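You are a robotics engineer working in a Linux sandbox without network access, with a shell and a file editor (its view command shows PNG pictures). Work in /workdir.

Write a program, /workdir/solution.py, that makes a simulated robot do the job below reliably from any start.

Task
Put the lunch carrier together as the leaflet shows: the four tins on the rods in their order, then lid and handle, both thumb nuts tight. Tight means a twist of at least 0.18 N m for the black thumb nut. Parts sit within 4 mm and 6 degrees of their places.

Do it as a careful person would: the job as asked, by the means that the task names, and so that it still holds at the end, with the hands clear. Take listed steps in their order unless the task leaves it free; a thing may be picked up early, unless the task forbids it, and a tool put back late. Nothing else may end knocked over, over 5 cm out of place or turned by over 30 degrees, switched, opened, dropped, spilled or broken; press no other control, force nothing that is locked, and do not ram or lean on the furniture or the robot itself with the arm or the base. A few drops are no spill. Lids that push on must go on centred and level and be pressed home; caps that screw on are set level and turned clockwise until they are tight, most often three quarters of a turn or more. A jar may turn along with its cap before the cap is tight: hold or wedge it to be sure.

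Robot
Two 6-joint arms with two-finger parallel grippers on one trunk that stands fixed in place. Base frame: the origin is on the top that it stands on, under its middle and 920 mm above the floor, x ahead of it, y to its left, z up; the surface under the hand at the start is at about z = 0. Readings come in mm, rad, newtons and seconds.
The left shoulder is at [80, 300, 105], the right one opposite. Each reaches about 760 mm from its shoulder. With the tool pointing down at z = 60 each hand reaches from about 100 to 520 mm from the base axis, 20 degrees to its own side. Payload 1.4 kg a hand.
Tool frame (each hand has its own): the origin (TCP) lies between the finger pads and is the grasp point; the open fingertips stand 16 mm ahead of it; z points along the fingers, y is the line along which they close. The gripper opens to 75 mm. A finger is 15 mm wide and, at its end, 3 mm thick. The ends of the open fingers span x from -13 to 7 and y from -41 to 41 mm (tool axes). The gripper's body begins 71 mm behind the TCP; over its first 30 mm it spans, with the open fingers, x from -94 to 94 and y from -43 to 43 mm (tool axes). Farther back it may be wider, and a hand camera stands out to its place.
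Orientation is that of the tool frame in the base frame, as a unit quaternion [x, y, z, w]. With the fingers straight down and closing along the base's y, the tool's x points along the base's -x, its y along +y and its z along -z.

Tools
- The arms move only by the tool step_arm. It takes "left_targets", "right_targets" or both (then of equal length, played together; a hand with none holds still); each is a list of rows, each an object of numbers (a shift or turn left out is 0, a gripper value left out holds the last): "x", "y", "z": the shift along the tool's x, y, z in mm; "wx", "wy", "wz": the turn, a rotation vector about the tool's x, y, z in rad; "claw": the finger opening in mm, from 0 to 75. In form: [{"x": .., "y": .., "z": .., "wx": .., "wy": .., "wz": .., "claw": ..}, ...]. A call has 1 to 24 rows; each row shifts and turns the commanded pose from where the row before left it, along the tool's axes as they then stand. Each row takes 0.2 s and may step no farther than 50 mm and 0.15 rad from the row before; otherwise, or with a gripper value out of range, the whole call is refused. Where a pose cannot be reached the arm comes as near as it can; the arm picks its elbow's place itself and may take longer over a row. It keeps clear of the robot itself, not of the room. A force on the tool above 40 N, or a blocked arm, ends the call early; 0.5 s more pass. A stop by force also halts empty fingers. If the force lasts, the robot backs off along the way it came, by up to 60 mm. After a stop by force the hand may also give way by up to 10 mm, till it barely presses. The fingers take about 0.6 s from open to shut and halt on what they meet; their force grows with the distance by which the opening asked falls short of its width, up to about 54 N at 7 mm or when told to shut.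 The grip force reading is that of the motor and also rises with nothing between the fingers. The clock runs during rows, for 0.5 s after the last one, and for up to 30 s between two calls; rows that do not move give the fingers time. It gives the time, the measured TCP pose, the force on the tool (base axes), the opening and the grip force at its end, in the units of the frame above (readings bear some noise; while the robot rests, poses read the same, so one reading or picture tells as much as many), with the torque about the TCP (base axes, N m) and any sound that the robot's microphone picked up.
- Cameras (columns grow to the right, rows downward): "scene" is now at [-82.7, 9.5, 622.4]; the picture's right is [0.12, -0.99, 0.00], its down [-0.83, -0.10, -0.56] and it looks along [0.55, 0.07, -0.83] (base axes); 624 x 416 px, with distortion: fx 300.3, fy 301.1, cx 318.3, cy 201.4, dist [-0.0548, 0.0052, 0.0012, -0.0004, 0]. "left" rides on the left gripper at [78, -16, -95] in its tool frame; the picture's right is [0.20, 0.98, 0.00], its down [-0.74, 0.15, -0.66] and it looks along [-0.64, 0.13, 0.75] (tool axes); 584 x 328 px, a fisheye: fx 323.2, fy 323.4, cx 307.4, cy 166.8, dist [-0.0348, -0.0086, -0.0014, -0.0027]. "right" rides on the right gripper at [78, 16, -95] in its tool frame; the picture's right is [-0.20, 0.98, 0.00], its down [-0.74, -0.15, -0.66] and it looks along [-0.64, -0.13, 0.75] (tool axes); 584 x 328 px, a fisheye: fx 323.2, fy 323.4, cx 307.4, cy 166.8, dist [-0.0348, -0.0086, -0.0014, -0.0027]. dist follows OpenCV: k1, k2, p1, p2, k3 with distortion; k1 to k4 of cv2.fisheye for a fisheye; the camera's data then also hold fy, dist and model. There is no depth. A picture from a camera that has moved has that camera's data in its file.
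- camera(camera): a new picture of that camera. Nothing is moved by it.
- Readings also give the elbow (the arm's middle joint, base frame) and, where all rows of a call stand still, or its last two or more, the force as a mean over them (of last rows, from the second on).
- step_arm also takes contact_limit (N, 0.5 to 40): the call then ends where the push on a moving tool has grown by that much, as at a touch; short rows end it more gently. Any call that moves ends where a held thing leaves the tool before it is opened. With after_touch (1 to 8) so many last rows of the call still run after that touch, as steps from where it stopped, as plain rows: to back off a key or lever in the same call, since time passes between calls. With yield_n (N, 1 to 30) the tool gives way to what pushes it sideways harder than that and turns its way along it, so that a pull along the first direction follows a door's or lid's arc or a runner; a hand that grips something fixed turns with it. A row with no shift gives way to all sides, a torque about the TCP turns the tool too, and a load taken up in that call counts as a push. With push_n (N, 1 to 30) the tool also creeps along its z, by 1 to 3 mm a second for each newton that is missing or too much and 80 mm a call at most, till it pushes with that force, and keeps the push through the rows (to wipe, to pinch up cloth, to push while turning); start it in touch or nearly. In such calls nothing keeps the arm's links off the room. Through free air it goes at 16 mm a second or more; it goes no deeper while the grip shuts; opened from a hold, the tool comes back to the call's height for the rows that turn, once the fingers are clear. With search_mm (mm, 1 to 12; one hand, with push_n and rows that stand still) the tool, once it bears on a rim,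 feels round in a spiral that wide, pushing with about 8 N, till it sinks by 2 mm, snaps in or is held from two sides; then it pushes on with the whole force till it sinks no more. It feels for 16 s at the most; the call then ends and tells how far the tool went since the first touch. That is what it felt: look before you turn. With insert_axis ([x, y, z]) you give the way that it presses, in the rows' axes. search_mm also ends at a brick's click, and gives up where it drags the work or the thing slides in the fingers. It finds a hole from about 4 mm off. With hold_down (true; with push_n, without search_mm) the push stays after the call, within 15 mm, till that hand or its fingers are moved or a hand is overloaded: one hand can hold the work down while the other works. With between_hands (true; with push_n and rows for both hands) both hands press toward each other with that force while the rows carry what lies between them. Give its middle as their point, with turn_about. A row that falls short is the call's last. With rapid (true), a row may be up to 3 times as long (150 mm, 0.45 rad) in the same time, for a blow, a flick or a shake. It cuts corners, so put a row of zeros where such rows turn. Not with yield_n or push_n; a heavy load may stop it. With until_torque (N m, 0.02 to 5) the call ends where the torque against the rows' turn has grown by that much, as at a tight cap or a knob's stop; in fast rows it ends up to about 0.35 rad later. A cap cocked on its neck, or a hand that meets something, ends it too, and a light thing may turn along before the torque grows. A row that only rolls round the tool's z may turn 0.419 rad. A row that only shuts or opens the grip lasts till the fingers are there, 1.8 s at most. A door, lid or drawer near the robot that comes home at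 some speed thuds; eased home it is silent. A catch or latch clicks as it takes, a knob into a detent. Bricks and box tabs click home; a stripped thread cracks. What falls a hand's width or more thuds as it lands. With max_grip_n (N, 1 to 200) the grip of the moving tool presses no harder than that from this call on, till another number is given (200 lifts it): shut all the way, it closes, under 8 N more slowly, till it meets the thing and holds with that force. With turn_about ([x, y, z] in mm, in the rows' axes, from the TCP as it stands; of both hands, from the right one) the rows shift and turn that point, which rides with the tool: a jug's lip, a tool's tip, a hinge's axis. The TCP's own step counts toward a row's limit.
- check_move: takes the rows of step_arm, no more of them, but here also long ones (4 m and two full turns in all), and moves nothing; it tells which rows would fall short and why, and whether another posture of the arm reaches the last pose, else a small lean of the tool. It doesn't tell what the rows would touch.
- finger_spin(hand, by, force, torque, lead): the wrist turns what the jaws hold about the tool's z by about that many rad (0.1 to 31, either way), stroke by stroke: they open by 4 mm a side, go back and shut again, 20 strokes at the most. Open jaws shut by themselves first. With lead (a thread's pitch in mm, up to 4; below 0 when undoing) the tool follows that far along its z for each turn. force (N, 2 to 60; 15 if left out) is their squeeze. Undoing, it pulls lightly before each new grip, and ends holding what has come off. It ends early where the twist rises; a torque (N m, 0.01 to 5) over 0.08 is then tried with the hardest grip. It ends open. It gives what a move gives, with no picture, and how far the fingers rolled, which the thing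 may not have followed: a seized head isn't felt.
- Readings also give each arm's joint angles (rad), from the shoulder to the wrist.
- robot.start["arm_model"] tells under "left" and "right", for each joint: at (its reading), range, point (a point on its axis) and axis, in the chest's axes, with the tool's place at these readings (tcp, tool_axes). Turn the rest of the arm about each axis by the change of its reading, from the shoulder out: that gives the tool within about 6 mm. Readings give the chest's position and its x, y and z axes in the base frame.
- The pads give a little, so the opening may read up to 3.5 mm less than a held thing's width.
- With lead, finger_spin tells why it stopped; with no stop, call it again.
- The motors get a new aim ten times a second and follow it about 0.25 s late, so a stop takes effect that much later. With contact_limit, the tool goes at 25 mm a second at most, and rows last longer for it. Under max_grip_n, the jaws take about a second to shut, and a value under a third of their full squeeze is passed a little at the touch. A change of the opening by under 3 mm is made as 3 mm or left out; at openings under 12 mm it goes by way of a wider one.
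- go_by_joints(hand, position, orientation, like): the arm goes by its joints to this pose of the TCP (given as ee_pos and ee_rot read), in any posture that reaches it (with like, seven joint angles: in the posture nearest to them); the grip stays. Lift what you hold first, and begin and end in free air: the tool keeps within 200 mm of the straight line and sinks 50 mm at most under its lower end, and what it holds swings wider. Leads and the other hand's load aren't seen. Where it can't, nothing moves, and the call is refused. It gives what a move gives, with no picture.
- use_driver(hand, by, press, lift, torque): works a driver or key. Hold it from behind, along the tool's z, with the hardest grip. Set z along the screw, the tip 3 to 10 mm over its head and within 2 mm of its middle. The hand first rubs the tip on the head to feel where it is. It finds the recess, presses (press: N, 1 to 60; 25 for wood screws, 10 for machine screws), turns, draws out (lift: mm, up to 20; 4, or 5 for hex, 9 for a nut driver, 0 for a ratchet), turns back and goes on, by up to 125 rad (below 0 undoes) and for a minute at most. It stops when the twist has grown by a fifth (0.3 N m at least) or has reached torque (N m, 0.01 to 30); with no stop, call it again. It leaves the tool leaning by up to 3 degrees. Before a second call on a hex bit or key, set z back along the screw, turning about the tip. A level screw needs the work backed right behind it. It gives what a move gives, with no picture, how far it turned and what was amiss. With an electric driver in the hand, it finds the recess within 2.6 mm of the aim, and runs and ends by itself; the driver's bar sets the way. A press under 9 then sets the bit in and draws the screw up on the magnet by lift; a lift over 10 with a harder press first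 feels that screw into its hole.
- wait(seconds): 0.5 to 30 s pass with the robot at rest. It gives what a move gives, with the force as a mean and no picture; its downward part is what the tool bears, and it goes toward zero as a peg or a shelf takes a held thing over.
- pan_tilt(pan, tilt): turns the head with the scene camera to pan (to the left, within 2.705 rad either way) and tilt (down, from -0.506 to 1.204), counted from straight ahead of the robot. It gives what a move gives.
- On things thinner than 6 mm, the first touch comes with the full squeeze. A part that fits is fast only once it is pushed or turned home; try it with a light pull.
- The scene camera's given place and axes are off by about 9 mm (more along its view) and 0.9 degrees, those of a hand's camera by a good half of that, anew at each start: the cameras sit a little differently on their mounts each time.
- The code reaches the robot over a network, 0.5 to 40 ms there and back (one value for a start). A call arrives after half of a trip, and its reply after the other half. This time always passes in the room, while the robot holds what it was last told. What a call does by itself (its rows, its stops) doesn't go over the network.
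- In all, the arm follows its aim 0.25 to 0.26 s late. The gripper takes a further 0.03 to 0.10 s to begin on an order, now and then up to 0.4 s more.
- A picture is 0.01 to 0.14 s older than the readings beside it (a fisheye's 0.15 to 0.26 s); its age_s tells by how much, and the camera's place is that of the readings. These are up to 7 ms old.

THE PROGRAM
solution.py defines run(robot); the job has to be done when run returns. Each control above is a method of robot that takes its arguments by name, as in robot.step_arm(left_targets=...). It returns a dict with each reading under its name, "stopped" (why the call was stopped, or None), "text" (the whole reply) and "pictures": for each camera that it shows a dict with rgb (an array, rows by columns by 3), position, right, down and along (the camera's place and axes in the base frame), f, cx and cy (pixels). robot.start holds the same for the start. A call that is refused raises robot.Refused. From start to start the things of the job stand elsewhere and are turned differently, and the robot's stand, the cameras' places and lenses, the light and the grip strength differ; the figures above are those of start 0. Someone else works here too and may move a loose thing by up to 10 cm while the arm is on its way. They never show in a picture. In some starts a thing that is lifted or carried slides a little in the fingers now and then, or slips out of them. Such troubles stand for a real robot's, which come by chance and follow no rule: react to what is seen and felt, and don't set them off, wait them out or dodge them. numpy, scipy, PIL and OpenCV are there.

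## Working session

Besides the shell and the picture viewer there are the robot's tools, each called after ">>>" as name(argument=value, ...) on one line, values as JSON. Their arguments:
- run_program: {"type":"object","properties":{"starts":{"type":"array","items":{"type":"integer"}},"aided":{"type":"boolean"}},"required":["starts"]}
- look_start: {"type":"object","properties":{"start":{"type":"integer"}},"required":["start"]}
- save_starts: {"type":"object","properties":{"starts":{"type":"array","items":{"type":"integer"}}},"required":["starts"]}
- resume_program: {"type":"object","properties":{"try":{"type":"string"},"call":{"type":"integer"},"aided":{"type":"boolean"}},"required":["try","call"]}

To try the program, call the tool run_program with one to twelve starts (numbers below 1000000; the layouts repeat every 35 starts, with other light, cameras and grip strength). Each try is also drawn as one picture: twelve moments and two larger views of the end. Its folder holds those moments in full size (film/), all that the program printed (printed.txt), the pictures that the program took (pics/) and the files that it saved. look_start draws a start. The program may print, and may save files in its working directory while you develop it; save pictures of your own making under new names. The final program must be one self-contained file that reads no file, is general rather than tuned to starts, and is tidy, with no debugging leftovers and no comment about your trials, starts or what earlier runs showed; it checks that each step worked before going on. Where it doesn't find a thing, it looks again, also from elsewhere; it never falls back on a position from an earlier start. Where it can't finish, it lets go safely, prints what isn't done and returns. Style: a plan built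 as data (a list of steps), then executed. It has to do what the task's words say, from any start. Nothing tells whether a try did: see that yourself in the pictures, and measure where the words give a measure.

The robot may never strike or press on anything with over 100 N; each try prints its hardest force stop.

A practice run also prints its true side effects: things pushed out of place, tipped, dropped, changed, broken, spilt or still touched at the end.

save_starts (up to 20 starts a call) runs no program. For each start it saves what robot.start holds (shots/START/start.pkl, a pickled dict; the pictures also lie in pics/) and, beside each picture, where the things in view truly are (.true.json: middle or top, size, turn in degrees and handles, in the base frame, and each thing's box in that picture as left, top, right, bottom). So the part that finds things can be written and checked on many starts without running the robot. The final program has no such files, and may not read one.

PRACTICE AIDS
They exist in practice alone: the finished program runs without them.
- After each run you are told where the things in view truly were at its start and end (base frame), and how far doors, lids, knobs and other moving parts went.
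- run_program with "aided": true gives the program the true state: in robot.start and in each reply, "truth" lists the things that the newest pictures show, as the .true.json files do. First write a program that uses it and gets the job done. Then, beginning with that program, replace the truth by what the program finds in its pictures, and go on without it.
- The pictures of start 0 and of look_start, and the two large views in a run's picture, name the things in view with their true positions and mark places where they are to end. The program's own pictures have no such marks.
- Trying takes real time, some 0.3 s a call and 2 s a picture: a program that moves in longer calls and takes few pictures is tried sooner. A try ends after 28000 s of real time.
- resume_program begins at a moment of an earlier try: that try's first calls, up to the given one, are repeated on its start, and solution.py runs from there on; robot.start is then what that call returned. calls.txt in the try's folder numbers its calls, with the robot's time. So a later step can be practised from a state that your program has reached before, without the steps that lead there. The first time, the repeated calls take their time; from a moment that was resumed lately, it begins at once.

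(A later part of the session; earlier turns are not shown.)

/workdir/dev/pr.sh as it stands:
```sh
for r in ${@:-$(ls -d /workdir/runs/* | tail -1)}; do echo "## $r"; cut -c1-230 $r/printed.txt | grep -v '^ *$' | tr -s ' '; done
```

```bash
cd /workdir; export OMP_NUM_THREADS=1; bash dev/pr.sh runs/025_start3 | sed -n '/green tin on the rods t=/,$p' | grep -v "tray\|nut\|handle" | cut -c1-190 | head -34;  bash dev/pr.sh runs/025_start24 | sed -n '/red tin on the rods t=/,$p' | grep -v "tray\|nut\|handle\|lid" | cut -c1-190 | head -40
```

```text
== checkpoint 372 put the green tin on the rods t=831 real=1195 cpu=179 mem=635
 fit#41 [376] lid (490.9 -283.5 3.8 yaw 92.02 tilt 0.39) moved [ 0.3 -0.2 -0. ] [-1.3 1.2 0.5] sup 0.70 0.58 0.64 
 fit#42 [379] lid (491.0 -283.3 3.9 yaw 92.26 tilt 0.71) moved [ 0.2 -0.2 0.2] [ 0.1 0.1 -0.2] sup 0.74 0.53 0.64 
 fit#43 [395] lid (351.1 91.4 233.6 yaw 70.20 tilt 0.67) moved [-0.6 0.1 -0.6] [-1.1 0.3 0. ] sup 0.48 0.43 0.46 [-0. 0.4 15.8 0. 3.1 17.6]
 fit#43 [395] frame (352.8 90.9 1.0 yaw 71.16 tilt 0.00) moved [0. 0. 0.5] [-0.4 -0.4 0.7] sup 0.00 0.53 0.53 
 fit#44 [403] lid (354.1 91.1 221.9 yaw 69.55 tilt 0.90) moved [-1. 0.7 -1.3] [ 1.1 0.1 -1.3] sup 0.53 0.47 0.49 [ 0.7 -2.5 3.1 0.7 0.6 5.4]
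 fit#44 [403] frame (353.0 90.8 1.6 yaw 70.65 tilt 0.00) moved [ 0. 0. -0.5] [ 0.2 -0.1 0.7] sup 0.00 0.55 0.54 
 fit#45 [413] lid (352.1 91.0 204.2 yaw 71.22 tilt 0.77) moved [ 0.5 -0.4 0.5] [-0.4 0. 0.1] sup 0.56 0.51 0.53 [ -0.3 0.9 -13.1 -0.3 2. -15.2]
 fit#45 [413] frame (353.6 90.7 2.3 yaw 71.61 tilt 0.00) moved [-0. 0. 1.] [ 0.5 -0.1 0.7] sup 0.00 0.53 0.52 
 fit#46 [420] lid (345.8 87.7 200.7 yaw 67.23 tilt 0.46) moved [ 0.3 -0.4 -4.4] [-6.4 -3.2 3.9] sup 0.26 0.29 0.27 NO 
 fit#47 [422] lid (345.6 87.7 201.0 yaw 66.57 tilt 0.25) moved [ 0.2 -0.2 -5.1] [-6.6 -3.2 4.2] sup 0.28 0.26 0.27 NO 
Could not put the lid on the rods: the lid is not where it was put
 fit#48 [489] green tin (352.8 90.7 150.1 yaw 70.76 tilt 0.00) moved [-0. -0. -0.9] [-0.8 0. 0.8] sup 0.44 0.41 0.43 
 fit#49 [489] lid (351.3 90.7 197.5 yaw 70.66 tilt 0.00) moved [ 0. -0. -1.] [-0.9 -0.2 0.7] sup 0.45 0.32 0.39 
 fit#55 [489] lid (351.2 91.0 198.8 yaw 70.71 tilt 0.00) moved [ 0. -0. -0.9] [-2.4 0.3 2. ] sup 0.49 0.29 0.40 
 fit#56 [551] green tin (352.3 90.4 149.1 yaw 70.94 tilt 0.00) moved [-0. -0. -0.7] [-1.3 -0.3 -0.3] sup 0.47 0.44 0.46 
 fit#57 [551] lid (352.0 91.1 198.1 yaw 71.55 tilt 0.00) moved [ 0. -0. -0.1] [-0.1 0.3 1.2] sup 0.45 0.32 0.40 
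 fit#63 [551] lid (352.0 91.2 196.5 yaw 70.30 tilt 0.00) moved [ 0. -0. -0.6] [-0.3 0.8 -0.3] sup 0.44 0.33 0.40 
 fit#64 [613] green tin (352.9 90.5 148.3 yaw 70.84 tilt 0.00) moved [-0. -0. -0.1] [ 0.7 0.2 -1. ] sup 0.49 0.44 0.47 
 fit#65 [613] lid (352.1 90.4 195.6 yaw 70.51 tilt 0.00) moved [ 0. -0. -1.1] [-0.1 -0.4 -1.2] sup 0.39 0.37 0.38 
 fit#71 [613] lid (351.7 91.1 197.9 yaw 70.11 tilt 0.00) moved [ 0. -0. -0.7] [-1.3 0.5 1. ] sup 0.44 0.29 0.37 
Could not put the lid on the rods: not found: lid
 fit#72 [675] green tin (352.5 90.7 149.8 yaw 70.42 tilt 0.00) moved [-0. -0. -0.4] [-0.4 0.1 0.5] sup 0.45 0.38 0.42 
 fit#73 [675] lid (351.4 90.5 197.7 yaw 70.58 tilt 0.00) moved [ 0. -0. -1.1] [-0.8 -0.4 0.9] sup 0.44 0.33 0.39 
 fit#79 [675] lid (351.5 90.7 197.4 yaw 70.49 tilt 0.00) moved [ 0. -0. -0.3] [-1.4 0.2 0.6] sup 0.44 0.34 0.40 
 fit#80 [737] green tin (352.3 90.8 149.2 yaw 70.93 tilt 0.00) moved [-0. 0. 0.1] [-0.6 0.3 -0.1] sup 0.47 0.41 0.45 
 fit#81 [737] lid (350.5 91.4 195.2 yaw 72.19 tilt 0.00) moved [ 0. -0. 0.5] [-1.6 0.5 -1.7] sup 0.38 0.37 0.38 
 fit#87 [737] lid (350.3 90.7 199.4 yaw 72.06 tilt 0.00) moved [0. 0. 1.2] [-2.6 0.2 2.5] sup 0.47 0.33 0.41 
 fit#88 [799] green tin (352.2 90.9 149.7 yaw 70.63 tilt 0.00) moved [-0. 0. -0.2] [-0.7 0.4 0.4] sup 0.40 0.37 0.39 
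 fit#89 [799] lid (351.8 90.9 198.3 yaw 70.40 tilt 0.00) moved [ 0. -0. -1.2] [-0.4 0. 1.5] sup 0.48 0.29 0.39 
 fit#95 [799] lid (351.7 90.9 198.4 yaw 70.56 tilt 0.00) moved [ 0. -0. -0.3] [-1.2 0.4 1.5] sup 0.49 0.31 0.41 
Could not put the lid on the rods: not found: green tin, lid
 fit#96 [861] green tin (353.0 90.8 149.8 yaw 70.82 tilt 0.00) moved [-0. -0. -0.] [0. 0.3 0.5] sup 0.45 0.40 0.43 
 fit#97 [861] lid (351.1 90.6 198.4 yaw 70.66 tilt 0.00) moved [ 0. -0. -1.] [-1.1 -0.3 1.5] sup 0.50 0.31 0.41 
== checkpoint 264 put the red tin on the rods t=604 real=999 cpu=139 mem=625
 fit#25 [266] green tin (424.0 337.8 5.0 yaw 90.60 tilt 0.35) moved [-0.3 -0.2 -0.6] [1.4 0.9 0.3] sup 0.62 0.71 0.65 
 fit#26 [269] green tin (424.3 337.1 5.4 yaw 90.60 tilt 0.38) moved [ 0.1 -0. -0. ] [ 0.1 -0.6 0.1] sup 0.58 0.68 0.62 
 [274] ['stopped in row 5 (left hand): the held thing left the tool; the commanded pose is now the measured one']
Could not put the green tin on the rods: the left arm stopped on its way: stopped in row 5 (left hand): the held thing left the tool; the commanded pose is now the measured one
While putting back: the fingers don't hold the green tin
 fit#27 [342] red tin (427.1 106.3 100.7 yaw 92.14 tilt 0.26) moved [ 0. 0. -0.2] [ 0.4 -0.1 -1.7] sup 0.69 0.57 0.64 
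 fit#28 [342] green tin (478.4 331.8 6.5 yaw 87.96 tilt 0.00) moved [-0. -0. 1.3] [ 3.4 -0. 0.7] sup 0.13 0.11 0.12 NO 
 fit#35 [342] green tin (427.9 106.1 146.7 yaw 90.38 tilt 0.00) moved [-0. 0. -1.8] [ 0.8 -0.2 -1.9] sup 0.22 0.22 0.22 NO 
 fit#36 [404] red tin (427.1 106.4 100.5 yaw 92.09 tilt 0.00) moved [ 0. 0. -0.1] [-0. 0.1 -1.1] sup 0.73 0.59 0.67 
 fit#37 [404] green tin (476.4 334.8 7.8 yaw 80.96 tilt 0.00) moved [-0. -0. -5.7] [1.3 3. 2. ] sup 0.13 0.14 0.13 NO 
 fit#44 [407] green tin (418.5 274.3 3.0 yaw 80.52 tilt 0.22) moved [-0.1 0.2 3. ] [ 3. -4.4 -1.3] sup 0.29 0.39 0.32 
 fit#45 [410] green tin (420.1 273.7 2.7 yaw 80.15 tilt 0.85) moved [-0.4 0.5 -0.4] [ 1.7 -0.4 -0.3] sup 0.24 0.47 0.31 
 fit#46 [427] green tin (425.5 98.8 243.2 yaw 87.64 tilt 4.64) moved [-4.9 -0.8 -5.1] [-0. -9.8 8.8] sup 0.38 0.22 0.33 NO [-6.1 -5.2 43.2 -5.1 6.9 56.2]
 fit#46 [427] frame (426.1 106.9 2.1 yaw 92.00 tilt 0.00) moved [ 0. 0. -0.1] [-1. 0.5 0.5] sup 0.63 0.61 0.61 NO 
Could not put the green tin on the rods: the green tin and the rods are not where they should be
 fit#47 [445] green tin (435.7 261.9 0.2 yaw 77.94 tilt 0.39) moved [-0.2 0.3 -2.1] [ 15.7 -11.2 -3.6] sup 0.30 0.47 0.35 NO 
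 fit#48 [447] green tin (423.9 266.3 4.2 yaw 73.78 tilt 0.72) moved [-0.5 0.5 -6.2] [ 4. -6.9 0.4] sup 0.30 0.38 0.32 NO 
While putting back: the green tin is not where it was put
 fit#49 [515] red tin (427.0 106.2 100.5 yaw 92.12 tilt 0.00) moved [ 0. -0. 0.] [-0.2 -0.2 -1.1] sup 0.69 0.56 0.64 
 fit#50 [515] green tin (423.0 266.6 5.5 yaw 72.14 tilt 0.00) moved [-0. 0. -7.9] [ 3.1 -6.6 1.7] sup 0.50 0.34 0.44 
 fit#57 [515] green tin (426.6 104.9 149.0 yaw 90.30 tilt 0.00) moved [ 0. 0. -1.8] [-0.4 -1.4 0.4] sup 0.21 0.22 0.21 NO 
 fit#58 [577] red tin (427.3 106.8 99.9 yaw 92.14 tilt 0.00) moved [0. 0. 0.] [ 0.3 0.5 -1.7] sup 0.70 0.55 0.65 
 fit#59 [577] green tin (424.4 267.9 5.4 yaw 72.18 tilt 0.00) moved [-0. 0. -7.8] [ 4.5 -5.3 1.6] sup 0.49 0.32 0.42 
 fit#66 [577] green tin (427.6 105.2 147.7 yaw 83.46 tilt 0.00) moved [-0. 0. -8.7] [ 0.3 -1.6 -0.9] sup 0.23 0.22 0.23 NO 
 fit#67 [639] red tin (427.0 105.7 100.4 yaw 92.13 tilt 0.00) moved [ 0. 0. -0.] [-0.2 -1.1 -1.2] sup 0.70 0.56 0.65 
 fit#68 [639] green tin (422.7 267.0 6.4 yaw 71.23 tilt 0.00) moved [-0. 0. -8.8] [ 2.8 -6.1 2.5] sup 0.53 0.36 0.46 
 fit#75 [639] green tin (427.4 105.7 148.2 yaw 90.56 tilt 0.00) moved [ 0. -0. -1.6] [ 0.4 0. -0.4] sup 0.21 0.19 0.21 NO 
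Could not put the green tin on the rods: not found: green tin
 fit#76 [701] red tin (426.9 106.2 100.5 yaw 92.07 tilt 0.00) moved [ 0. 0. -0.1] [-0.1 0.5 -1.1] sup 0.70 0.56 0.64 
 fit#77 [701] green tin (423.2 266.8 5.7 yaw 72.20 tilt 0.00) moved [-0. 0. -7.8] [ 3.3 -6.3 1.9] sup 0.51 0.34 0.44 
 fit#84 [701] green tin (426.9 105.5 148.6 yaw 90.60 tilt 0.00) moved [-0. -0. -1.5] [-0. -0.7 0. ] sup 0.22 0.21 0.22 NO 
 fit#85 [763] red tin (426.7 106.7 100.6 yaw 92.22 tilt 0.00) moved [0. 0. 0.1] [-0.2 0.5 -1. ] sup 0.72 0.56 0.66 
 fit#86 [763] green tin (422.6 267.8 7.2 yaw 70.92 tilt 0.00) moved [-0. 0. -9.1] [ 2.7 -5.4 3.4] sup 0.51 0.31 0.44 
 fit#93 [763] green tin (429.1 106.0 146.3 yaw 86.64 tilt 0.00) moved [-0. -0. -5.6] [ 2.4 -0.7 -2.3] sup 0.22 0.23 0.22 NO 
 fit#94 [825] red tin (427.1 106.6 100.5 yaw 91.95 tilt 0.00) moved [ 0. -0. -0.3] [ 0.4 -0.1 -1.1] sup 0.72 0.55 0.66 
 fit#95 [825] green tin (421.8 266.3 5.4 yaw 72.31 tilt 0.00) moved [-0. 0. -7.7] [ 1.8 -6.8 1.6] sup 0.53 0.33 0.45 
 fit#102 [825] green tin (428.3 103.5 147.9 yaw 91.16 tilt 0.00) moved [ 0. 0. -0.8] [ 1.3 -3.1 -0.7] sup 0.20 0.23 0.21 NO 
Could not put the green tin on the rods: not found: green tin
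== checkpoint 825 put the green tin on the rods t=1983 real=2313 cpu=420 mem=719
```

```bash
cd /workdir && wc -l src/* && ls runs | tail -15 && cat src/10_geom* src/20_arm*
```

```text
  104 src/10_geom.py
  114 src/20_arm.py
  141 src/30_shot.py
  126 src/40_shapes.py
  182 src/50_fit.py
  157 src/60_find.py
  156 src/70_room.py
  166 src/80_cell.py
  181 src/82_look.py
  105 src/85_grips.py
  262 src/88_skills.py
  241 src/90_nuts.py
   89 src/95_plan.py
 2024 total
024_start17
024_start19
024_start20
024_start26
024_start31
024_start6
025_start1
025_start10
025_start12
025_start24
025_start27
025_start3
025_start33
025_start55
025_start8
import copy
import math
from dataclasses import dataclass, field

import cv2
import numpy as np
import scipy.fft
import scipy.sparse
from scipy.spatial import ConvexHull
from scipy.spatial.transform import Rotation

DEG = math.pi / 180
X, Y, Z = 0, 1, 2


class Trouble(Exception):
    """A step did not work out."""


class NoWay(Trouble):
    """An arm has no clear way to where it should go."""


# ---------------------------------------------------------------- poses (4 x 4, mm; leading axes allowed)

def turn(axis, angle):
    angle = np.asarray(angle, float)
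    pose = np.tile(np.eye(4), angle.shape + (1, 1))
    i, j = (axis + 1) % 3, (axis + 2) % 3
    pose[..., i, i] = pose[..., j, j] = np.cos(angle)
    pose[..., j, i] = np.sin(angle)
    pose[..., i, j] = -np.sin(angle)
    return pose


def shift(x=0., y=0., z=0.):
    offset = np.stack(np.broadcast_arrays(x, y, z), -1)
    pose = np.tile(np.eye(4), offset.shape[:-1] + (1, 1))
    pose[..., :3, 3] = offset
    return pose


def pose_of(position, rotation):
    pose = np.eye(4)
    pose[:3, :3], pose[:3, 3] = rotation, position
    return pose


def standing(x, y, z, yaw):
    return shift(x, y, z) @ turn(Z, yaw)


def leaning(azimuth, tilt):
    """The tool pointing down, its fingertips leaning by tilt towards azimuth, closing horizontally."""
    return turn(Z, azimuth) @ turn(Y, math.pi - np.asarray(tilt))


def yaw_of(pose):
    return math.atan2(pose[1, 0], pose[0, 0])


def tilt_of(pose):
    return math.acos(min(1., pose[2, 2]))


def levelled(pose):
    return standing(*pose[:3, 3], yaw_of(pose))


def inverse(pose):
    return np.linalg.inv(pose)


def carry(pose, points):
    return np.asarray(points, float) @ np.swapaxes(pose[..., :3, :3], -1, -2) + pose[..., None, :3, 3]


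def nudged(pose, step):
    """The pose turned about its own origin by step[:3] and shifted by step[3:], in base axes."""
    return pose_of(pose[:3, 3] + step[3:], Rotation.from_rotvec(step[:3]).as_matrix() @ pose[:3, :3])


def step_between(a, b):
    return np.r_[Rotation.from_matrix(b[:3, :3] @ a[:3, :3].T).as_rotvec(), b[:3, 3] - a[:3, 3]]


def norm(vectors):
    return np.sqrt(np.sum(np.square(vectors), -1))


def unit(vectors):
    return vectors / np.maximum(norm(vectors), 1e-9)[..., None]


def dot(a, b):
    return np.sum(a * b, -1)


def wrapped(angle, period=2 * math.pi):
    return (angle + period / 2) % period - period / 2


def combinations(*values):
    return [grid.ravel() for grid in np.meshgrid(*values, indexing="ij")]


# ---------------------------------------------------------------- the arms

UPPER_ARM, FOREARM, WRIST_LINK = 264., (245., 0., 60.), 73.9
WRIST_TO_TCP = np.array([44., 0., 166.4])
JOINT_LOW = np.array([-2.5, -1.536, 0.42, -1.536, -1.535, -2.059])
JOINT_HIGH = np.array([2.5, 2.059, 3.054, 1.536, 1.535, 2.059])
JOINT_AXES = np.array([[0, 0, 1], [0, 1, 0], [0, 1, 0], [0, 1, 0], [-1, 0, 0], [0, 0, 1]], float)
LINK_MASSES = np.array([0., 1.2, 1.0, 0.45, 0.4, 0.7])
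LINK_MIDDLES = np.array([[0, 0, 0], [0, 0, 132], [122, 0, 30], [0, 0, 37], [0, 0, 10], [4, 0, 76]], float)
JOINT_PLAY = np.array([0., 0.1, 0.1, 0.12, 0.12, 0.15]) * DEG
# An arm's flaws: joint offsets, joint compliances (per N m), errors of the camera's mount and of the arm's own mount.
OFFSETS, COMPLIANCES, CAMERA_MOUNT, ARM_MOUNT = [slice(at, at + 6) for at in range(0, 24, 6)]
FLAW_MEAN = np.r_[np.array([0, .2, -.4, 0, 0, 0, 0, .045, .06, .27, .5, .5]) * DEG, np.zeros(7), -.75 * DEG, 0, 0, 0, 2]
FLAW_SPREAD = np.r_[np.array([.7, .7, .7, 3, 3, 3, .001, .02, .03, .1, .2, .25, .5, .5, .5]) * DEG, 4, 4, 4,
                    np.array([.7, .7, .001]) * DEG, 10, 4, 3]
JOINT_SCATTER = np.array([.11, .05, .06, .08, .09, .1]) * DEG


class Arm:
    """Kinematics of one arm. `read` angles are the motors' own; `true` angles include offsets and sag."""

    def __init__(self, name):
        self.name = name
        self.side = 1 if name == "right" else -1
        self.base = shift(60, -300 * self.side, 105)
        axes = np.array([[-.203 * self.side, -.7387, -.6428], [.9791, -.153 * self.side, -.133 * self.side],
                         [0, -.6564, .7545]])
        self.mount = pose_of([78, 16 * self.side, -95], Rotation.from_matrix(axes).as_matrix())
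        self.flaws = FLAW_MEAN.copy()

    def shoulder(self):
        return nudged(self.base, self.flaws[ARM_MOUNT])

    def links(self, angles):
        """The frames of the six links, each with its origin on its joint's axis."""
        q = np.moveaxis(np.asarray(angles), -1, 0)
        chain = [self.shoulder() @ turn(Z, q[0])]
        for link in (shift(20) @ turn(Y, q[1]), shift(z=UPPER_ARM) @ turn(Y, q[2] - math.pi / 2),
                     shift(*FOREARM) @ turn(Y, q[3] + math.pi / 2), shift(z=WRIST_LINK) @ turn(X, -q[4]),
                     turn(Z, q[5])):
            chain.append(chain[-1] @ link)
        return np.stack(chain, -3)

    def tool(self, angles):
        return self.links(angles)[..., 5, :, :] @ shift(*WRIST_TO_TCP)

    def solve(self, tool):
        """Joint angles for a pose of the tool; NaN where it is too far."""
        tool = inverse(self.shoulder()) @ tool
        tool_x, tool_z = tool[..., :3, 0], tool[..., :3, 2]
        wrist = tool[..., :3, 3] - tool[..., :3, :3] @ WRIST_TO_TCP
        azimuth = np.arctan2(wrist[..., 1], wrist[..., 0])
        plane = turn(Z, azimuth)[..., :3, :]
        outward, across, up = plane[..., 0], plane[..., 1], plane[..., 2]
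        sideways = np.arcsin(np.clip(dot(tool_z, across), -1, 1))
        pitch = np.arctan2(dot(tool_z, outward), -tool_z[..., 2])
        out = dot(wrist, outward) - WRIST_LINK * np.sin(pitch) - 20
        high = wrist[..., 2] + WRIST_LINK * np.cos(pitch)
        span, forearm = np.hypot(out, high), norm(np.array(FOREARM))
        with np.errstate(invalid="ignore"):
            shoulder = np.arctan2(out, high) - np.arccos(
                (UPPER_ARM ** 2 + span ** 2 - forearm ** 2) / (2 * UPPER_ARM * span))
            elbow = math.pi + math.atan2(FOREARM[2], FOREARM[0]) - np.arccos(
                (UPPER_ARM ** 2 + forearm ** 2 - span ** 2) / (2 * UPPER_ARM * forearm))
        unrolled = -outward * np.cos(pitch)[..., None] - up * np.sin(pitch)[..., None]
        roll = np.arctan2(dot(tool_x, np.cross(tool_z, unrolled)), dot(tool_x, unrolled))
        return np.stack([azimuth, shoulder, elbow, math.pi - pitch - shoulder - elbow, sideways, roll], -1)

    def axes(self, angles):
        links = self.links(angles)
        return links, links[..., :3, 3], (links[..., :3, :3] @ JOINT_AXES[:, :, None])[..., 0]

    def jacobian(self, angles, point):
        """How a point that rides on the tool turns and shifts with each joint."""
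        _, origins, axes = self.axes(angles)
        return np.vstack([axes.T, np.cross(axes, point - origins).T])

    def gravity(self, angles):
        """The torque of the arm's weight on each joint, N m."""
        links, origins, axes = self.axes(angles)
        middles = origins + (links[..., :3, :3] @ LINK_MIDDLES[:, :, None])[..., 0]
        moments = np.flip(np.cumsum(np.flip(middles * LINK_MASSES[:, None], -2), -2), -2)
        moments -= origins * np.cumsum(LINK_MASSES[::-1])[::-1, None]
        return 9.81e-3 * dot(np.cross(moments, [0, 0, -1]), axes)

    def true(self, read):
        torque = self.gravity(read + self.flaws[OFFSETS])
        play = JOINT_PLAY * np.tanh(torque / [.3, .3, .3, .05, .05, .05])
        return read + self.flaws[OFFSETS] + self.flaws[COMPLIANCES] * torque + play

    def read(self, true):
        read = true - self.flaws[OFFSETS]
        for _ in range(2):
            read = read + true - self.true(read)
        return read

    def room(self, true):
        """How far the nearest joint limit is, rad, a stretched elbow counting more; negative if out of reach."""
        read = true - self.flaws[OFFSETS]
        return np.nan_to_num(np.minimum((read - JOINT_LOW) * [1, 1, 0.4, 1, 1, 1], JOINT_HIGH - read).min(-1), nan=-1.)

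    def camera_on_tool(self):
        return nudged(self.mount, self.flaws[CAMERA_MOUNT])

    def reading(self, reply):
        """The read angles from a reply, averaged over its two accounts of them."""
        q = np.delete(reply[self.name + "_joint angles"], 2)
        q = np.r_[self.side * q[0], q[1:4], self.side * (math.pi / 2 - q[4]), self.side * q[5]]
        told = pose_of(reply[self.name + "_ee_pos"], Rotation.from_quat(reply[self.name + "_ee_rot"]).as_matrix())
        told = self.shoulder() @ inverse(self.base) @ told
        both = self.solve(nudged(self.tool(q), step_between(self.tool(q), told) * [.5, .5, .5, .7, .7, .7]))
        return both if np.abs(both - q).max() < 0.02 else q
```

```bash
cd /workdir && cat src/30_shot* src/40_shapes* src/50_fit*
```

```text
# ---------------------------------------------------------------- pictures of the hand cameras

class Shot:
    """A fisheye picture by one arm, with the read angles and openings of both: {arm: (angles, opening)}."""

    def __init__(self, arm, postures, picture):
        self.arm, self.postures, self.read = arm, postures, postures[arm][0]
        self.rgb = np.asarray(picture["rgb"], np.uint8)
        self.focal, self.middle = np.array([[picture["f"], picture["fy"]], [picture["cx"], picture["cy"]]])
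        self.bend = list(picture["dist"][:4])[::-1] + [1.]
        self.kept_gradients = None
        self.pose = arm.tool(arm.true(self.read)) @ arm.camera_on_tool()

    def hands(self):
        """(pose, solid) for the fingers and palms that may hide something."""
        own = self.pose @ inverse(self.arm.camera_on_tool())
        return [pair for arm, (read, opening) in self.postures.items()
                for pair in hand_solids(own if arm is self.arm else arm.tool(arm.true(read)), opening)]

    def rays(self, pixels):
        """Unit directions in the camera's axes."""
        flat = (pixels - self.middle) / self.focal
        angle = radius = norm(flat)
        for _ in range(6):
            angle = radius / np.polyval(self.bend, angle ** 2)
        return np.c_[unit(flat) * np.sin(angle)[:, None], np.cos(angle)]

    def project(self, points):
        local = (points - self.pose[:3, 3]) @ self.pose[:3, :3]
        angle = np.minimum(np.arctan2(norm(local[..., :2]), local[..., 2]), 1.4)
        return self.middle + self.focal * unit(local[..., :2]) * (angle * np.polyval(self.bend, angle ** 2))[..., None]

    def gradients(self):
        """The change of colour per pixel to the right and downward, relative to the brightness around."""
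        if self.kept_gradients is None:
            colour = cv2.GaussianBlur(self.rgb.astype(np.float32), (0, 0), 0.6)
            level = cv2.GaussianBlur(colour.mean(2), (0, 0), 6)[..., None] + 50
            self.kept_gradients = np.float16([cv2.Scharr(colour, -1, *way) / 32 / level for way in ((1, 0), (0, 1))])
        return np.float32(self.kept_gradients)

    def edge_tensors(self):
        """Per pixel the structure tensor (xx, xy, yy) of its edge, levelled out and a little blurred."""
        by_x, by_y = self.gradients()
        tensor = np.dstack([dot(by_x, by_x), dot(by_x, by_y), dot(by_y, by_y)])
        return cv2.GaussianBlur(tensor / (tensor[..., :1] + tensor[..., 2:] + 0.05 ** 2), (0, 0), 1.2)


def landmarks(shot):
    """Distinct spots of a picture: their pixels, rays and descriptions."""
    grey = cv2.cvtColor(shot.rgb, cv2.COLOR_RGB2GRAY)
    grey = (255 * np.minimum(grey / np.percentile(grey, 99), 1) ** 0.7).astype(np.uint8)
    spots, words = cv2.SIFT_create(1500, contrastThreshold=0.015, enable_precise_upscale=True).detectAndCompute(grey, None)
    pixels = np.array([spot.pt for spot in spots]).reshape(-1, 2)
    keep = (norm(pixels - shot.middle) < 310) & (np.array([spot.size for spot in spots]) < 9)
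    words = words[keep] if len(spots) else np.zeros((0, 128), np.float32)
    return pixels[keep], shot.rays(pixels[keep]), np.sqrt(words / words.sum(1, keepdims=True))


def shared_landmarks(shots):
    """For all pairs of pictures the spots that both show: (first picture, second picture, first ray, second ray)."""
    marks = [landmarks(shot) for shot in shots]
    found = []
    for i, (pixels_i, rays_i, words_i) in enumerate(marks):
        for j, (pixels_j, rays_j, words_j) in enumerate(marks[:i]):
            if min(len(words_i), len(words_j)) < 10 or norm(shots[i].pose[:3, 3] - shots[j].pose[:3, 3]) < 50:
                continue
            alike = words_i @ words_j.T
            own, best = np.arange(len(alike)), alike.argmax(1)
            mutual, first = alike.argmax(0)[best] == own, alike[own, best]
            alike[own, best] = 0
            keep = mutual & (1 - first < 0.56 * (1 - alike.max(1))) & (norm(pixels_i - pixels_j[best]) > 4)
            if keep.sum() >= 6:
                found.append((np.full(keep.sum(), i), np.full(keep.sum(), j), rays_i[keep], rays_j[best[keep]]))
    if not found:
        raise Trouble("the pictures have nothing in common")
    return [np.concatenate(column) for column in zip(*found)]


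class Calibration:
    """Finds the arms' flaws from pictures: the rays to each spot that two of them share have to meet."""

    def __init__(self, arms, shots):
        self.arms, self.shots = arms, shots
        self.mean = np.r_[np.zeros(6 * len(shots)), np.tile(FLAW_MEAN, len(arms))]
        self.spread = np.r_[np.tile(JOINT_SCATTER, len(shots)), np.tile(FLAW_SPREAD, len(arms))]
        self.state = self.mean.copy()
        self.moves = self.pose_cameras()
        self.pairs = shared_landmarks(shots)
        for tolerance in np.r_[np.geomspace(0.08, 0.001, 22), [0.001] * 5]:
            self.covariance, self.meeting = self.improve(tolerance)

    def pose_cameras(self):
        """Set the flaws and the cameras' poses from the state; returns how the poses change with it."""
        count, flaws = len(self.shots), len(FLAW_MEAN)
        moves = np.zeros((6 * count, len(self.state)))
        for arm, values in zip(self.arms, self.state[6 * count:].reshape(-1, flaws)):
            arm.flaws = values.copy()
        for i, shot in enumerate(self.shots):
            arm, own, at = shot.arm, slice(6 * i, 6 * i + 6), 6 * count + flaws * self.arms.index(shot.arm)
            angles = arm.true(shot.read) + self.state[own]
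            tool = arm.tool(angles)
            shot.pose = tool @ arm.camera_on_tool()
            joints, by_shoulder = arm.jacobian(angles, shot.pose[:3, 3]), np.eye(6)
            by_shoulder[3:, :3] = np.cross(np.eye(3), (shot.pose - arm.shoulder())[:3, 3]).T
            moves[own, own] = joints
            moves[own, at:at + flaws] = np.c_[joints, joints * arm.gravity(angles), np.kron(np.eye(2), tool[:3, :3]),
                                              by_shoulder]
        return moves

    def improve(self, tolerance):
        first, second, rays_a, rays_b = self.pairs
        poses = np.array([shot.pose for shot in self.shots])
        a = (poses[first, :3, :3] @ rays_a[:, :, None])[..., 0]
        b = (poses[second, :3, :3] @ rays_b[:, :, None])[..., 0]
        between = poses[second, :3, 3] - poses[first, :3, 3]
        way = unit(between)
        size = np.hypot(norm(np.cross(way, a)), norm(np.cross(way, b))) + 0.05
        miss = dot(np.cross(a, b), way)
        meet = (dot(a - b, way) > -3 * tolerance) / (1 + (miss / size / tolerance) ** 2)
        weight = meet / size / (2 * tolerance)
        by_shift = (np.cross(a, b) - miss[:, None] * way) / norm(between)[:, None]
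        slopes = np.c_[np.cross(a, np.cross(b, way)), -by_shift, np.cross(b, np.cross(way, a)), by_shift]
        columns = np.c_[6 * first[:, None] + np.arange(6), 6 * second[:, None] + np.arange(6)].ravel()
        slopes = scipy.sparse.csr_matrix(((slopes * weight[:, None]).ravel(), (np.arange(len(columns)) // 12, columns)),
                                         (len(first), len(self.moves)))
        covariance = np.linalg.inv(self.moves.T @ (slopes.T @ slopes).toarray() @ self.moves + np.diag(self.spread ** -2))
        self.state -= covariance @ (self.moves.T @ (slopes.T @ (miss * weight))
                                    + (self.state - self.mean) / self.spread ** 2)
        self.moves = self.pose_cameras()
        return covariance, int(np.sum(meet > 0.2))

    def anchor(self, loose, things):
        """Settle what rays alone leave open (scale, height, the level) by things of known size on the table."""
        before = [shot.pose for shot in self.shots]
        trust = np.linalg.inv(self.moves @ self.covariance @ self.moves.T)
        fit(self.shots, loose, things, (16, 11, 7, 4, 3), trust)
        steps = np.concatenate([step_between(pose, shot.pose) for pose, shot in zip(before, self.shots)])
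        self.state += self.covariance @ self.moves.T @ trust @ steps
        self.moves = self.pose_cameras()


# ---------------------------------------------------------------- shapes: edges to look for, solids that hide and block

class Solid:
    """The convex hull of some points."""

    def __init__(self, points):
        self.points = np.array(points, float)
        self.planes = np.unique(ConvexHull(self.points).equations.round(4), axis=0)
        self.low, self.high = self.points.min(0), self.points.max(0)

    def distance(self, points, within):
        """From each point to the solid; right to a few mm up to `within`."""
        distance = norm(np.maximum(np.maximum(self.low - points, points - self.high), 0))
        near = distance < within
        by_planes = (points[near] @ self.planes[:, :3].T + self.planes[:, 3]).max(-1)
        distance[near] = np.where(distance[near] > 0, np.maximum(distance[near], by_planes), by_planes)
        return distance

    def hides(self, eye, points, grown):
        outside = self.planes[:, :3] @ eye + self.planes[:, 3] - grown
        rate = (points - eye) @ self.planes[:, :3].T
        crossing = -outside / np.where(np.abs(rate) < 1e-9, 1e-9, rate)
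        return np.where(rate <= -1e-9, crossing, 0).max(1) < np.where(rate > -1e-9, crossing, 1).min(1, initial=1)


def drum(radius, bottom, top, x=0., top_radius=None):
    angles = np.linspace(0, 2 * math.pi, 24 if radius > 20 else 10, endpoint=False)
    return Solid([(x + r * math.cos(a), r * math.sin(a), z) for a in angles
                  for r, z in ((radius, bottom), (top_radius or radius, top))])


def block(xs, ys, zs):
    return Solid(np.transpose(combinations(xs, ys, zs)))


def edge_points(points, tangents, thickness):
    """Rows of (point, tangent, signed offset): an edge itself, or the two outlines of a tube around it."""
    return np.vstack([np.c_[points, tangents, np.full(len(points), offset)] for offset in {thickness, -thickness}])


def ring(radius, z, x=0., tube=0., spacing=None):
    count = round(2 * math.pi * radius / (spacing or (4 if radius > 20 else 2)))
    angles = np.arange(count) * 2 * math.pi / count
    cos, sin, zero = np.cos(angles), np.sin(angles), np.zeros(count)
    return edge_points(np.c_[x + radius * cos, radius * sin, zero + z], np.c_[-sin, cos, zero], tube)


def line(start, end, tube=0., spacing=2.5):
    start, end = np.array(start, float), np.array(end, float)
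    count = math.ceil(norm(end - start) / spacing)
    points = start + ((np.arange(count) + 0.5) / count)[:, None] * (end - start)
    return edge_points(points, np.tile(unit(end - start), (count, 1)), tube)


def upright(radius, bottom, top, x=0., spacing=2.5):
    return line((x, 0, bottom), (x, 0, top), radius, spacing)


def path(*corners, spacing=2.5):
    return np.vstack([line(a, b, spacing=spacing) for a, b in zip(corners, corners[1:])])


def on_both_sides(*edges):
    edges = np.vstack(edges)
    return np.vstack([edges, edges * [-1, -1, 1, -1, -1, 1, 1]])


@dataclass(eq=False)
class Shape:
    """Origin under the middle, x towards an eyelet."""
    body: np.ndarray
    ends: np.ndarray
    solids: list
    holes: np.ndarray = field(default_factory=lambda: np.zeros((1, 3)))    # where the rods go in

    def __post_init__(self):
        self.edges = np.vstack([self.body, self.ends])
        self.points = np.vstack([solid.points for solid in self.solids])
        self.radius, self.height = norm(self.points[:, :2]).max(), self.points[:, 2].max()


def eyelets(z):
    return np.array([[ROD_X, 0, z], [-ROD_X, 0, z]])


NO_EDGES = np.zeros((0, 7))
ROD_X, ROD_TOP, TRAY_FLOOR = 80., 222., 4.
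TIN = Shape(
    np.vstack([ring(59.7, 50.9, tube=1.3), ring(59.8, 5.5), ring(54.5, 0), upright(59.8, 8, 47)]),
    on_both_sides(ring(8.8, 48.3, ROD_X), ring(4, 48.3, ROD_X), ring(8.8, 30.7, ROD_X), ring(4, 30.7, ROD_X),
                  upright(8.8, 32, 47, ROD_X, 1.5),
                  *[line((62, y, z), (72, y, z), spacing=2) for y in (5.7, -5.7) for z in (31.5, 47.5)]),
    [drum(59.8, 5.5, 50), drum(54.5, 0, 5.5), block((-74, 74), (-5.7, 5.7), (31.5, 47.5))]
    + [drum(8.8, 30.7, 48.3, x) for x in (ROD_X, -ROD_X)], eyelets(30.7))
FRAME = Shape(
    np.vstack([ring(66, 6.5), ring(59.5, 8.8)]),
    on_both_sides(path((67, 12.7, 6.5), (92.5, 12.7, 6.5), (92.5, -12.7, 6.5), (67, -12.7, 6.5)),
                  upright(2.8, 8, 209, ROD_X, 4), upright(3.1, 212, 220.5, ROD_X, 1.5),
                  ring(1.9, ROD_TOP, ROD_X, spacing=0.7)),
    [drum(66, 0, 6.5), block((-92.5, 92.5), (-12.7, 12.7), (0, 6.5))]
    + [drum(2.8, 6.5, ROD_TOP, x) for x in (ROD_X, -ROD_X)])
ROD = Shape(NO_EDGES, NO_EDGES, [drum(12, 0, ROD_TOP + 6)])    # with some allowance for where it may trail
LID = Shape(
    np.vstack([ring(61.8, 9), ring(10.3, 31), ring(10.3, 20.7), upright(10.3, 22, 30)]),
    on_both_sides(ring(8.8, 14.9, ROD_X), ring(3.9, 14.9, ROD_X), ring(8.8, 6, ROD_X),
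                  line((63, 5.8, 14), (72, 5.8, 14)), line((63, -5.8, 14), (72, -5.8, 14))),
    [drum(61.8, 8, 16, top_radius=20), drum(10.3, 16, 31)] + [drum(8.8, 6, 14.9, x) for x in (ROD_X, -ROD_X)], eyelets(6))
HANDLE = Shape(
    line((-30, 0, 53), (30, 0, 53), 9.9),
    on_both_sides(ring(11.6, 7.1, ROD_X), ring(4, 7.1, ROD_X),
                  path((74, 12, 6.2), (40.5, 12, 6.2), (40.5, 12, 63), (40.5, -12, 63), (40.5, -12, 6.2), (74, -12, 6.2))),
    [block((-40, 40), (-7, 7), (46, 60))] + [block((39 * side, 41 * side), (-12, 12), (0, 63)) for side in (1, -1)]
    + [block((41 * side, 88 * side), (-9, 9), (0, 6)) for side in (1, -1)], eyelets(0))
NUT = Shape(
    np.vstack([ring(13.5, 18), ring(13.5, 8.5), upright(13.5, 10, 17, spacing=1.5)]),
    np.vstack([ring(8.5, 1), upright(8.5, 2, 8, spacing=1.5)]),
    [drum(13.5, 8.5, 18), drum(8.5, 0, 8.5)])
TRAY = Shape(
    on_both_sides(line((164, -158, 14.5), (164, 158, 14.5), spacing=8),
                  line((-144, 178.5, 14.5), (144, 178.5, 14.5), spacing=8)),
    NO_EDGES,
    [block((-164, 164), (-178, 178), (0, TRAY_FLOOR))]
    + [block((156 * side, 163 * side), (-178, 178), (0, 14)) for side in (1, -1)]
    + [block((-164, 164), (170 * side, 177 * side), (0, 14)) for side in (1, -1)])


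# ---------------------------------------------------------------- fitting shapes to the edges in pictures

@dataclass(eq=False)
class Thing:
    name: str
    shape: Shape
    pose: np.ndarray
    support: tuple = (0., 0.)     # the share of its body's and of its ends' edges that the last fit found
    seen: float = 0.              # the same for all its edges together


FINGER = [Solid([(x, y, z) for z, xs, thick in layers for x in xs for y in (0, thick)]) for layers in (
    ((16, (-6, 6), 3), (0, (-20, 7), 5.5), (-14, (-31, 8), 8.5)),
    ((-14, (-31, 8), 8.5), (-55, (-93, 10), 27), (-70, (-93, 10), 27)))]
PALM = [block((-95, 11), (-50, 50), (-88, -55)), block((-74, -14), (-30, 30), (-200, -88))]
CAMERA_SPREAD = np.r_[[0.12 * DEG] * 3, [0.8] * 3]


def hand_solids(tool, opening):
    """(pose, solid) for the two fingers and the palm."""
    fingers = [tool @ np.diag([1., side, 1, 1]) @ shift(y=opening / 2) for side in (1, -1)]
    return [(pose, solid) for pose in fingers for solid in FINGER] + [(tool, solid) for solid in PALM]


def seen_edges(shot, thing, things):
    """The thing's edge points in the shot, unhidden: (their indices, places, pixels, normals in the picture)."""
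    eye, edges = shot.pose[:3, 3], thing.shape.edges
    points, tangents = carry(thing.pose, edges[:, :3]), edges[:, 3:6] @ thing.pose[:3, :3].T
    across = np.cross(tangents, unit(points - eye))
    points = points + edges[:, 6:] * (unit(across) + edges[:, 6:] * np.cross(unit(across), tangents)
                                      / dot(points - eye, np.cross(tangents, unit(across)))[:, None])
    pixels = shot.project(points)
    index = np.flatnonzero((pixels > 4).all(1) & (pixels < np.array(shot.rgb.shape[1::-1]) - 5).all(1)
                           & (norm(across) > 0.2))
    screens = [(pose, solid, 2.) for pose, solid in shot.hands()]
    screens += [(other.pose, solid, -0.4) for other in things for solid in other.shape.solids]
    for pose, solid, grown in screens:
        local = carry(inverse(pose), np.vstack([eye, points[index]]))
        index = index[~solid.hides(local[0], local[1:], grown)]
    along = unit(shot.project(points[index] + 0.1 * tangents[index]) - pixels[index])
    return index, points[index], pixels[index], along[:, ::-1] * [1, -1]


def sampled(image, pixels):
    pixels = pixels.astype(np.float32)
    return cv2.remap(image, pixels[..., 0], pixels[..., 1], cv2.INTER_LINEAR, borderMode=cv2.BORDER_REPLICATE)


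def edge_candidates(shot, pixels, normals, reach):
    """The best few edges along each normal: their offsets in pixels and their strengths from 0 to 1."""
    offsets = np.arange(-reach, reach + 0.1, 0.5)
    tangents = normals[:, None, ::-1] * [1, -1]
    spots = pixels[:, None] + offsets[:, None] * normals[:, None]
    by_x, by_y = [sum(sampled(image, spots + side * tangents) for side in (-1.3, 0, 1.3)) / 3 for image in shot.gradients()]
    across = norm(by_x * normals[:, None, :1] + by_y * normals[:, None, 1:])
    aligned = across ** 2 / (norm(by_x) ** 2 + norm(by_y) ** 2 + 1e-9)
    before, here, after = across[:, :-2], across[:, 1:-1], across[:, 2:]
    strength = (here > before) * (here >= after) * here ** 2 / (here ** 2 + 0.035 ** 2) * aligned[:, 1:-1] ** 3
    offset = offsets[1:-1] + 0.25 * (after - before) / np.maximum(2 * here - before - after, 1e-9)
    best = np.argsort(-strength, 1)[:, :3 + int(reach // 4)]
    strength = np.take_along_axis(strength, best, 1)
    return np.where(strength > 0, np.take_along_axis(offset, best, 1), 0), strength


def fit(shots, loose, things, reaches=(8, 4, 3), camera_trust=None):
    """Move the things in `loose` (thing: spread of its pose) till their edges lie on those in the shots.

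    Each camera may shift too, as far as camera_trust (the inverse covariance of all their poses) allows.
    `things` are all that can hide an edge."""
    movers = list(loose) + shots
    start = [mover.pose for mover in movers]
    prior = np.diag(np.concatenate(list(loose.values()) + [CAMERA_SPREAD] * len(shots)) ** -2.)
    if camera_trust is not None:
        prior[6 * len(loose):, 6 * len(loose):] = camera_trust
    for reach in reaches:
        slopes, offsets, strengths, owners = [], [], [], []
        for s, shot in enumerate(shots, len(loose)):
            for t, thing in enumerate(loose):
                index, points, pixels, normals = seen_edges(shot, thing, things)
                if not len(index):
                    continue
                by_shift = dot(shot.project(points + 0.1 * np.eye(3)[:, None]) - pixels, normals).T / 0.1
                slope = np.zeros((len(index), len(movers), 6))
                for k, sign in ((t, 1), (s, -1)):
                    slope[:, k] = sign * np.c_[np.cross(points - movers[k].pose[:3, 3], by_shift), by_shift]
                offset, strength = edge_candidates(shot, pixels, normals, reach)
                slopes.append(slope.reshape(len(index), -1))
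                offsets.append(offset)
                strengths.append(strength)
                owners.append(2 * t + (index >= len(thing.shape.body)))
        if not slopes:
            raise Trouble("nothing of the %s is in view" % movers[0].name)
        slopes, offsets, strengths, owners = map(np.concatenate, (slopes, offsets, strengths, owners))
        moved = np.concatenate([step_between(a, mover.pose) for a, mover in zip(start, movers)])
        step = np.zeros(len(prior))
        for blur in np.geomspace(reach / 2.5, max(0.6, reach / 10), 12):
            likely = strengths * np.exp(-0.5 * ((offsets - (slopes @ step)[:, None]) / blur) ** 2)
            likely /= likely.sum(1, keepdims=True) + 0.15
            trust = 0.3 / (blur ** 2 + 0.3)
            normal = trust * (slopes.T * likely.sum(1)) @ slopes + prior
            step = np.linalg.solve(normal, trust * slopes.T @ dot(likely, offsets) - prior @ moved)
        for mover, own in zip(movers, step.reshape(-1, 6)):
            mover.pose = nudged(mover.pose, own)
    found = (strengths * (np.abs(offsets - (slopes @ step)[:, None]) < 1)).max(1)
    hits, counts = np.bincount(owners, found, 2 * len(loose)), np.bincount(owners, minlength=2 * len(loose)) + 5
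    for thing, own_hits, own_counts in zip(loose, hits.reshape(-1, 2), counts.reshape(-1, 2)):
        thing.support, thing.seen = tuple(own_hits / own_counts), own_hits.sum() / own_counts.sum()


def paleness(shot, nut, moves):
    """How light the picture is where the black nut's middle would show after each of the moves, as a logarithm."""
    spots = carry(moves @ nut.pose, np.transpose(combinations([-6, 0, 6], [-6, 0, 6], [11, 14])))
    return np.log((sampled(shot.rgb, shot.project(spots)).mean((1, 2)) + 15) / (shot.rgb.mean() + 15))


def edge_scores(shot, thing, things, moves, first_edge=0):
    """How well each of the moves (base axes) lays the thing's edges on those in the shot, from -1 to 1."""
    index, points, _, normals = seen_edges(shot, thing, things)
    chosen = np.flatnonzero(index >= first_edge)[::1 + len(index) * len(moves) // 400000]
    if not len(chosen):
        return np.zeros(len(moves))
    x, y = normals[chosen].T
    xx, xy, yy = np.moveaxis(sampled(shot.edge_tensors(), shot.project(carry(moves, points[chosen]))), -1, 0)
    return ((xx - yy) * (x * x - y * y) + 4 * xy * x * y).sum(1) / (len(chosen) + 10)


def other_guesses(shots, thing, things, doubtful):
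    """Poses beyond the reach of a fit: the thing turned about its axis, or, if its place is doubtful, shifted."""
    guesses = []
    if thing.shape in (TIN, LID):
        turns = thing.pose @ turn(Z, np.arange(-25, 25, 0.5) * DEG) @ inverse(thing.pose)
        best = turns[np.argmax(sum(edge_scores(shot, thing, things, turns, len(thing.shape.body)) for shot in shots))]
        guesses += [best @ thing.pose] if abs(yaw_of(best)) > 2.5 * DEG else []
    if doubtful:
        shot, across = shots[-1], np.arange(-21, 22, 1.)
        shifts = shift(*shot.pose[:3, :3] @ combinations(across, across, [-12, 0, 12]))
        shifts = shifts[np.abs(shifts[:, 2, 3]) < 9]
        scores = edge_scores(shot, thing, things, shifts) - (0.15 * paleness(shot, thing, shifts) if thing.shape is NUT else 0)
        for _ in range(4):
            best = shifts[scores.argmax()]
            guesses.append(best @ thing.pose)
            scores[norm((shifts - best)[:, :3, 3] @ shot.pose[:3, :2]) < 3] = -np.inf
    return guesses


def best_fit(shots, loose, things):
    """Fit from several beginnings, and keep what finds the most edges; returns whether all is there."""
    movers, results = list(loose) + shots, []
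    expected = {thing: thing.pose for thing in loose}

    def states():
        return [vars(mover).copy() for mover in movers]

    def restore(saved):
        for mover, state in zip(movers, saved):
            vars(mover).update(state)

    def margin(thing):
        pale = paleness(shots[-1], thing, shift()[None])[0] + 0.4 if thing.shape is NUT else 0
        return thing.seen - 0.28 - 0.008 * min(norm((thing.pose - expected[thing])[:3, 3]), 12) - 0.4 * max(pale, 0)

    def attempt(reaches):
        fit(shots, loose, things, reaches)
        results.append((sum(thing.support[1] + 2 * margin(thing) for thing in loose), states()))

    def best():
        return max(results, key=lambda result: result[0])[1]

    start = states()
    for reaches in ((4, 3, 2), (9, 5, 3, 2), (20, 12, 7, 4, 2)):
        restore(start)
        attempt(reaches)
    for thing in loose:
        restore(so_far := best())
        for guess in other_guesses(shots, thing, things, margin(thing) < 0.1):
            restore(so_far)
            thing.pose = guess
            attempt((6, 3, 2))
    restore(best())
    return all(margin(thing) > 0 for thing in loose)
```

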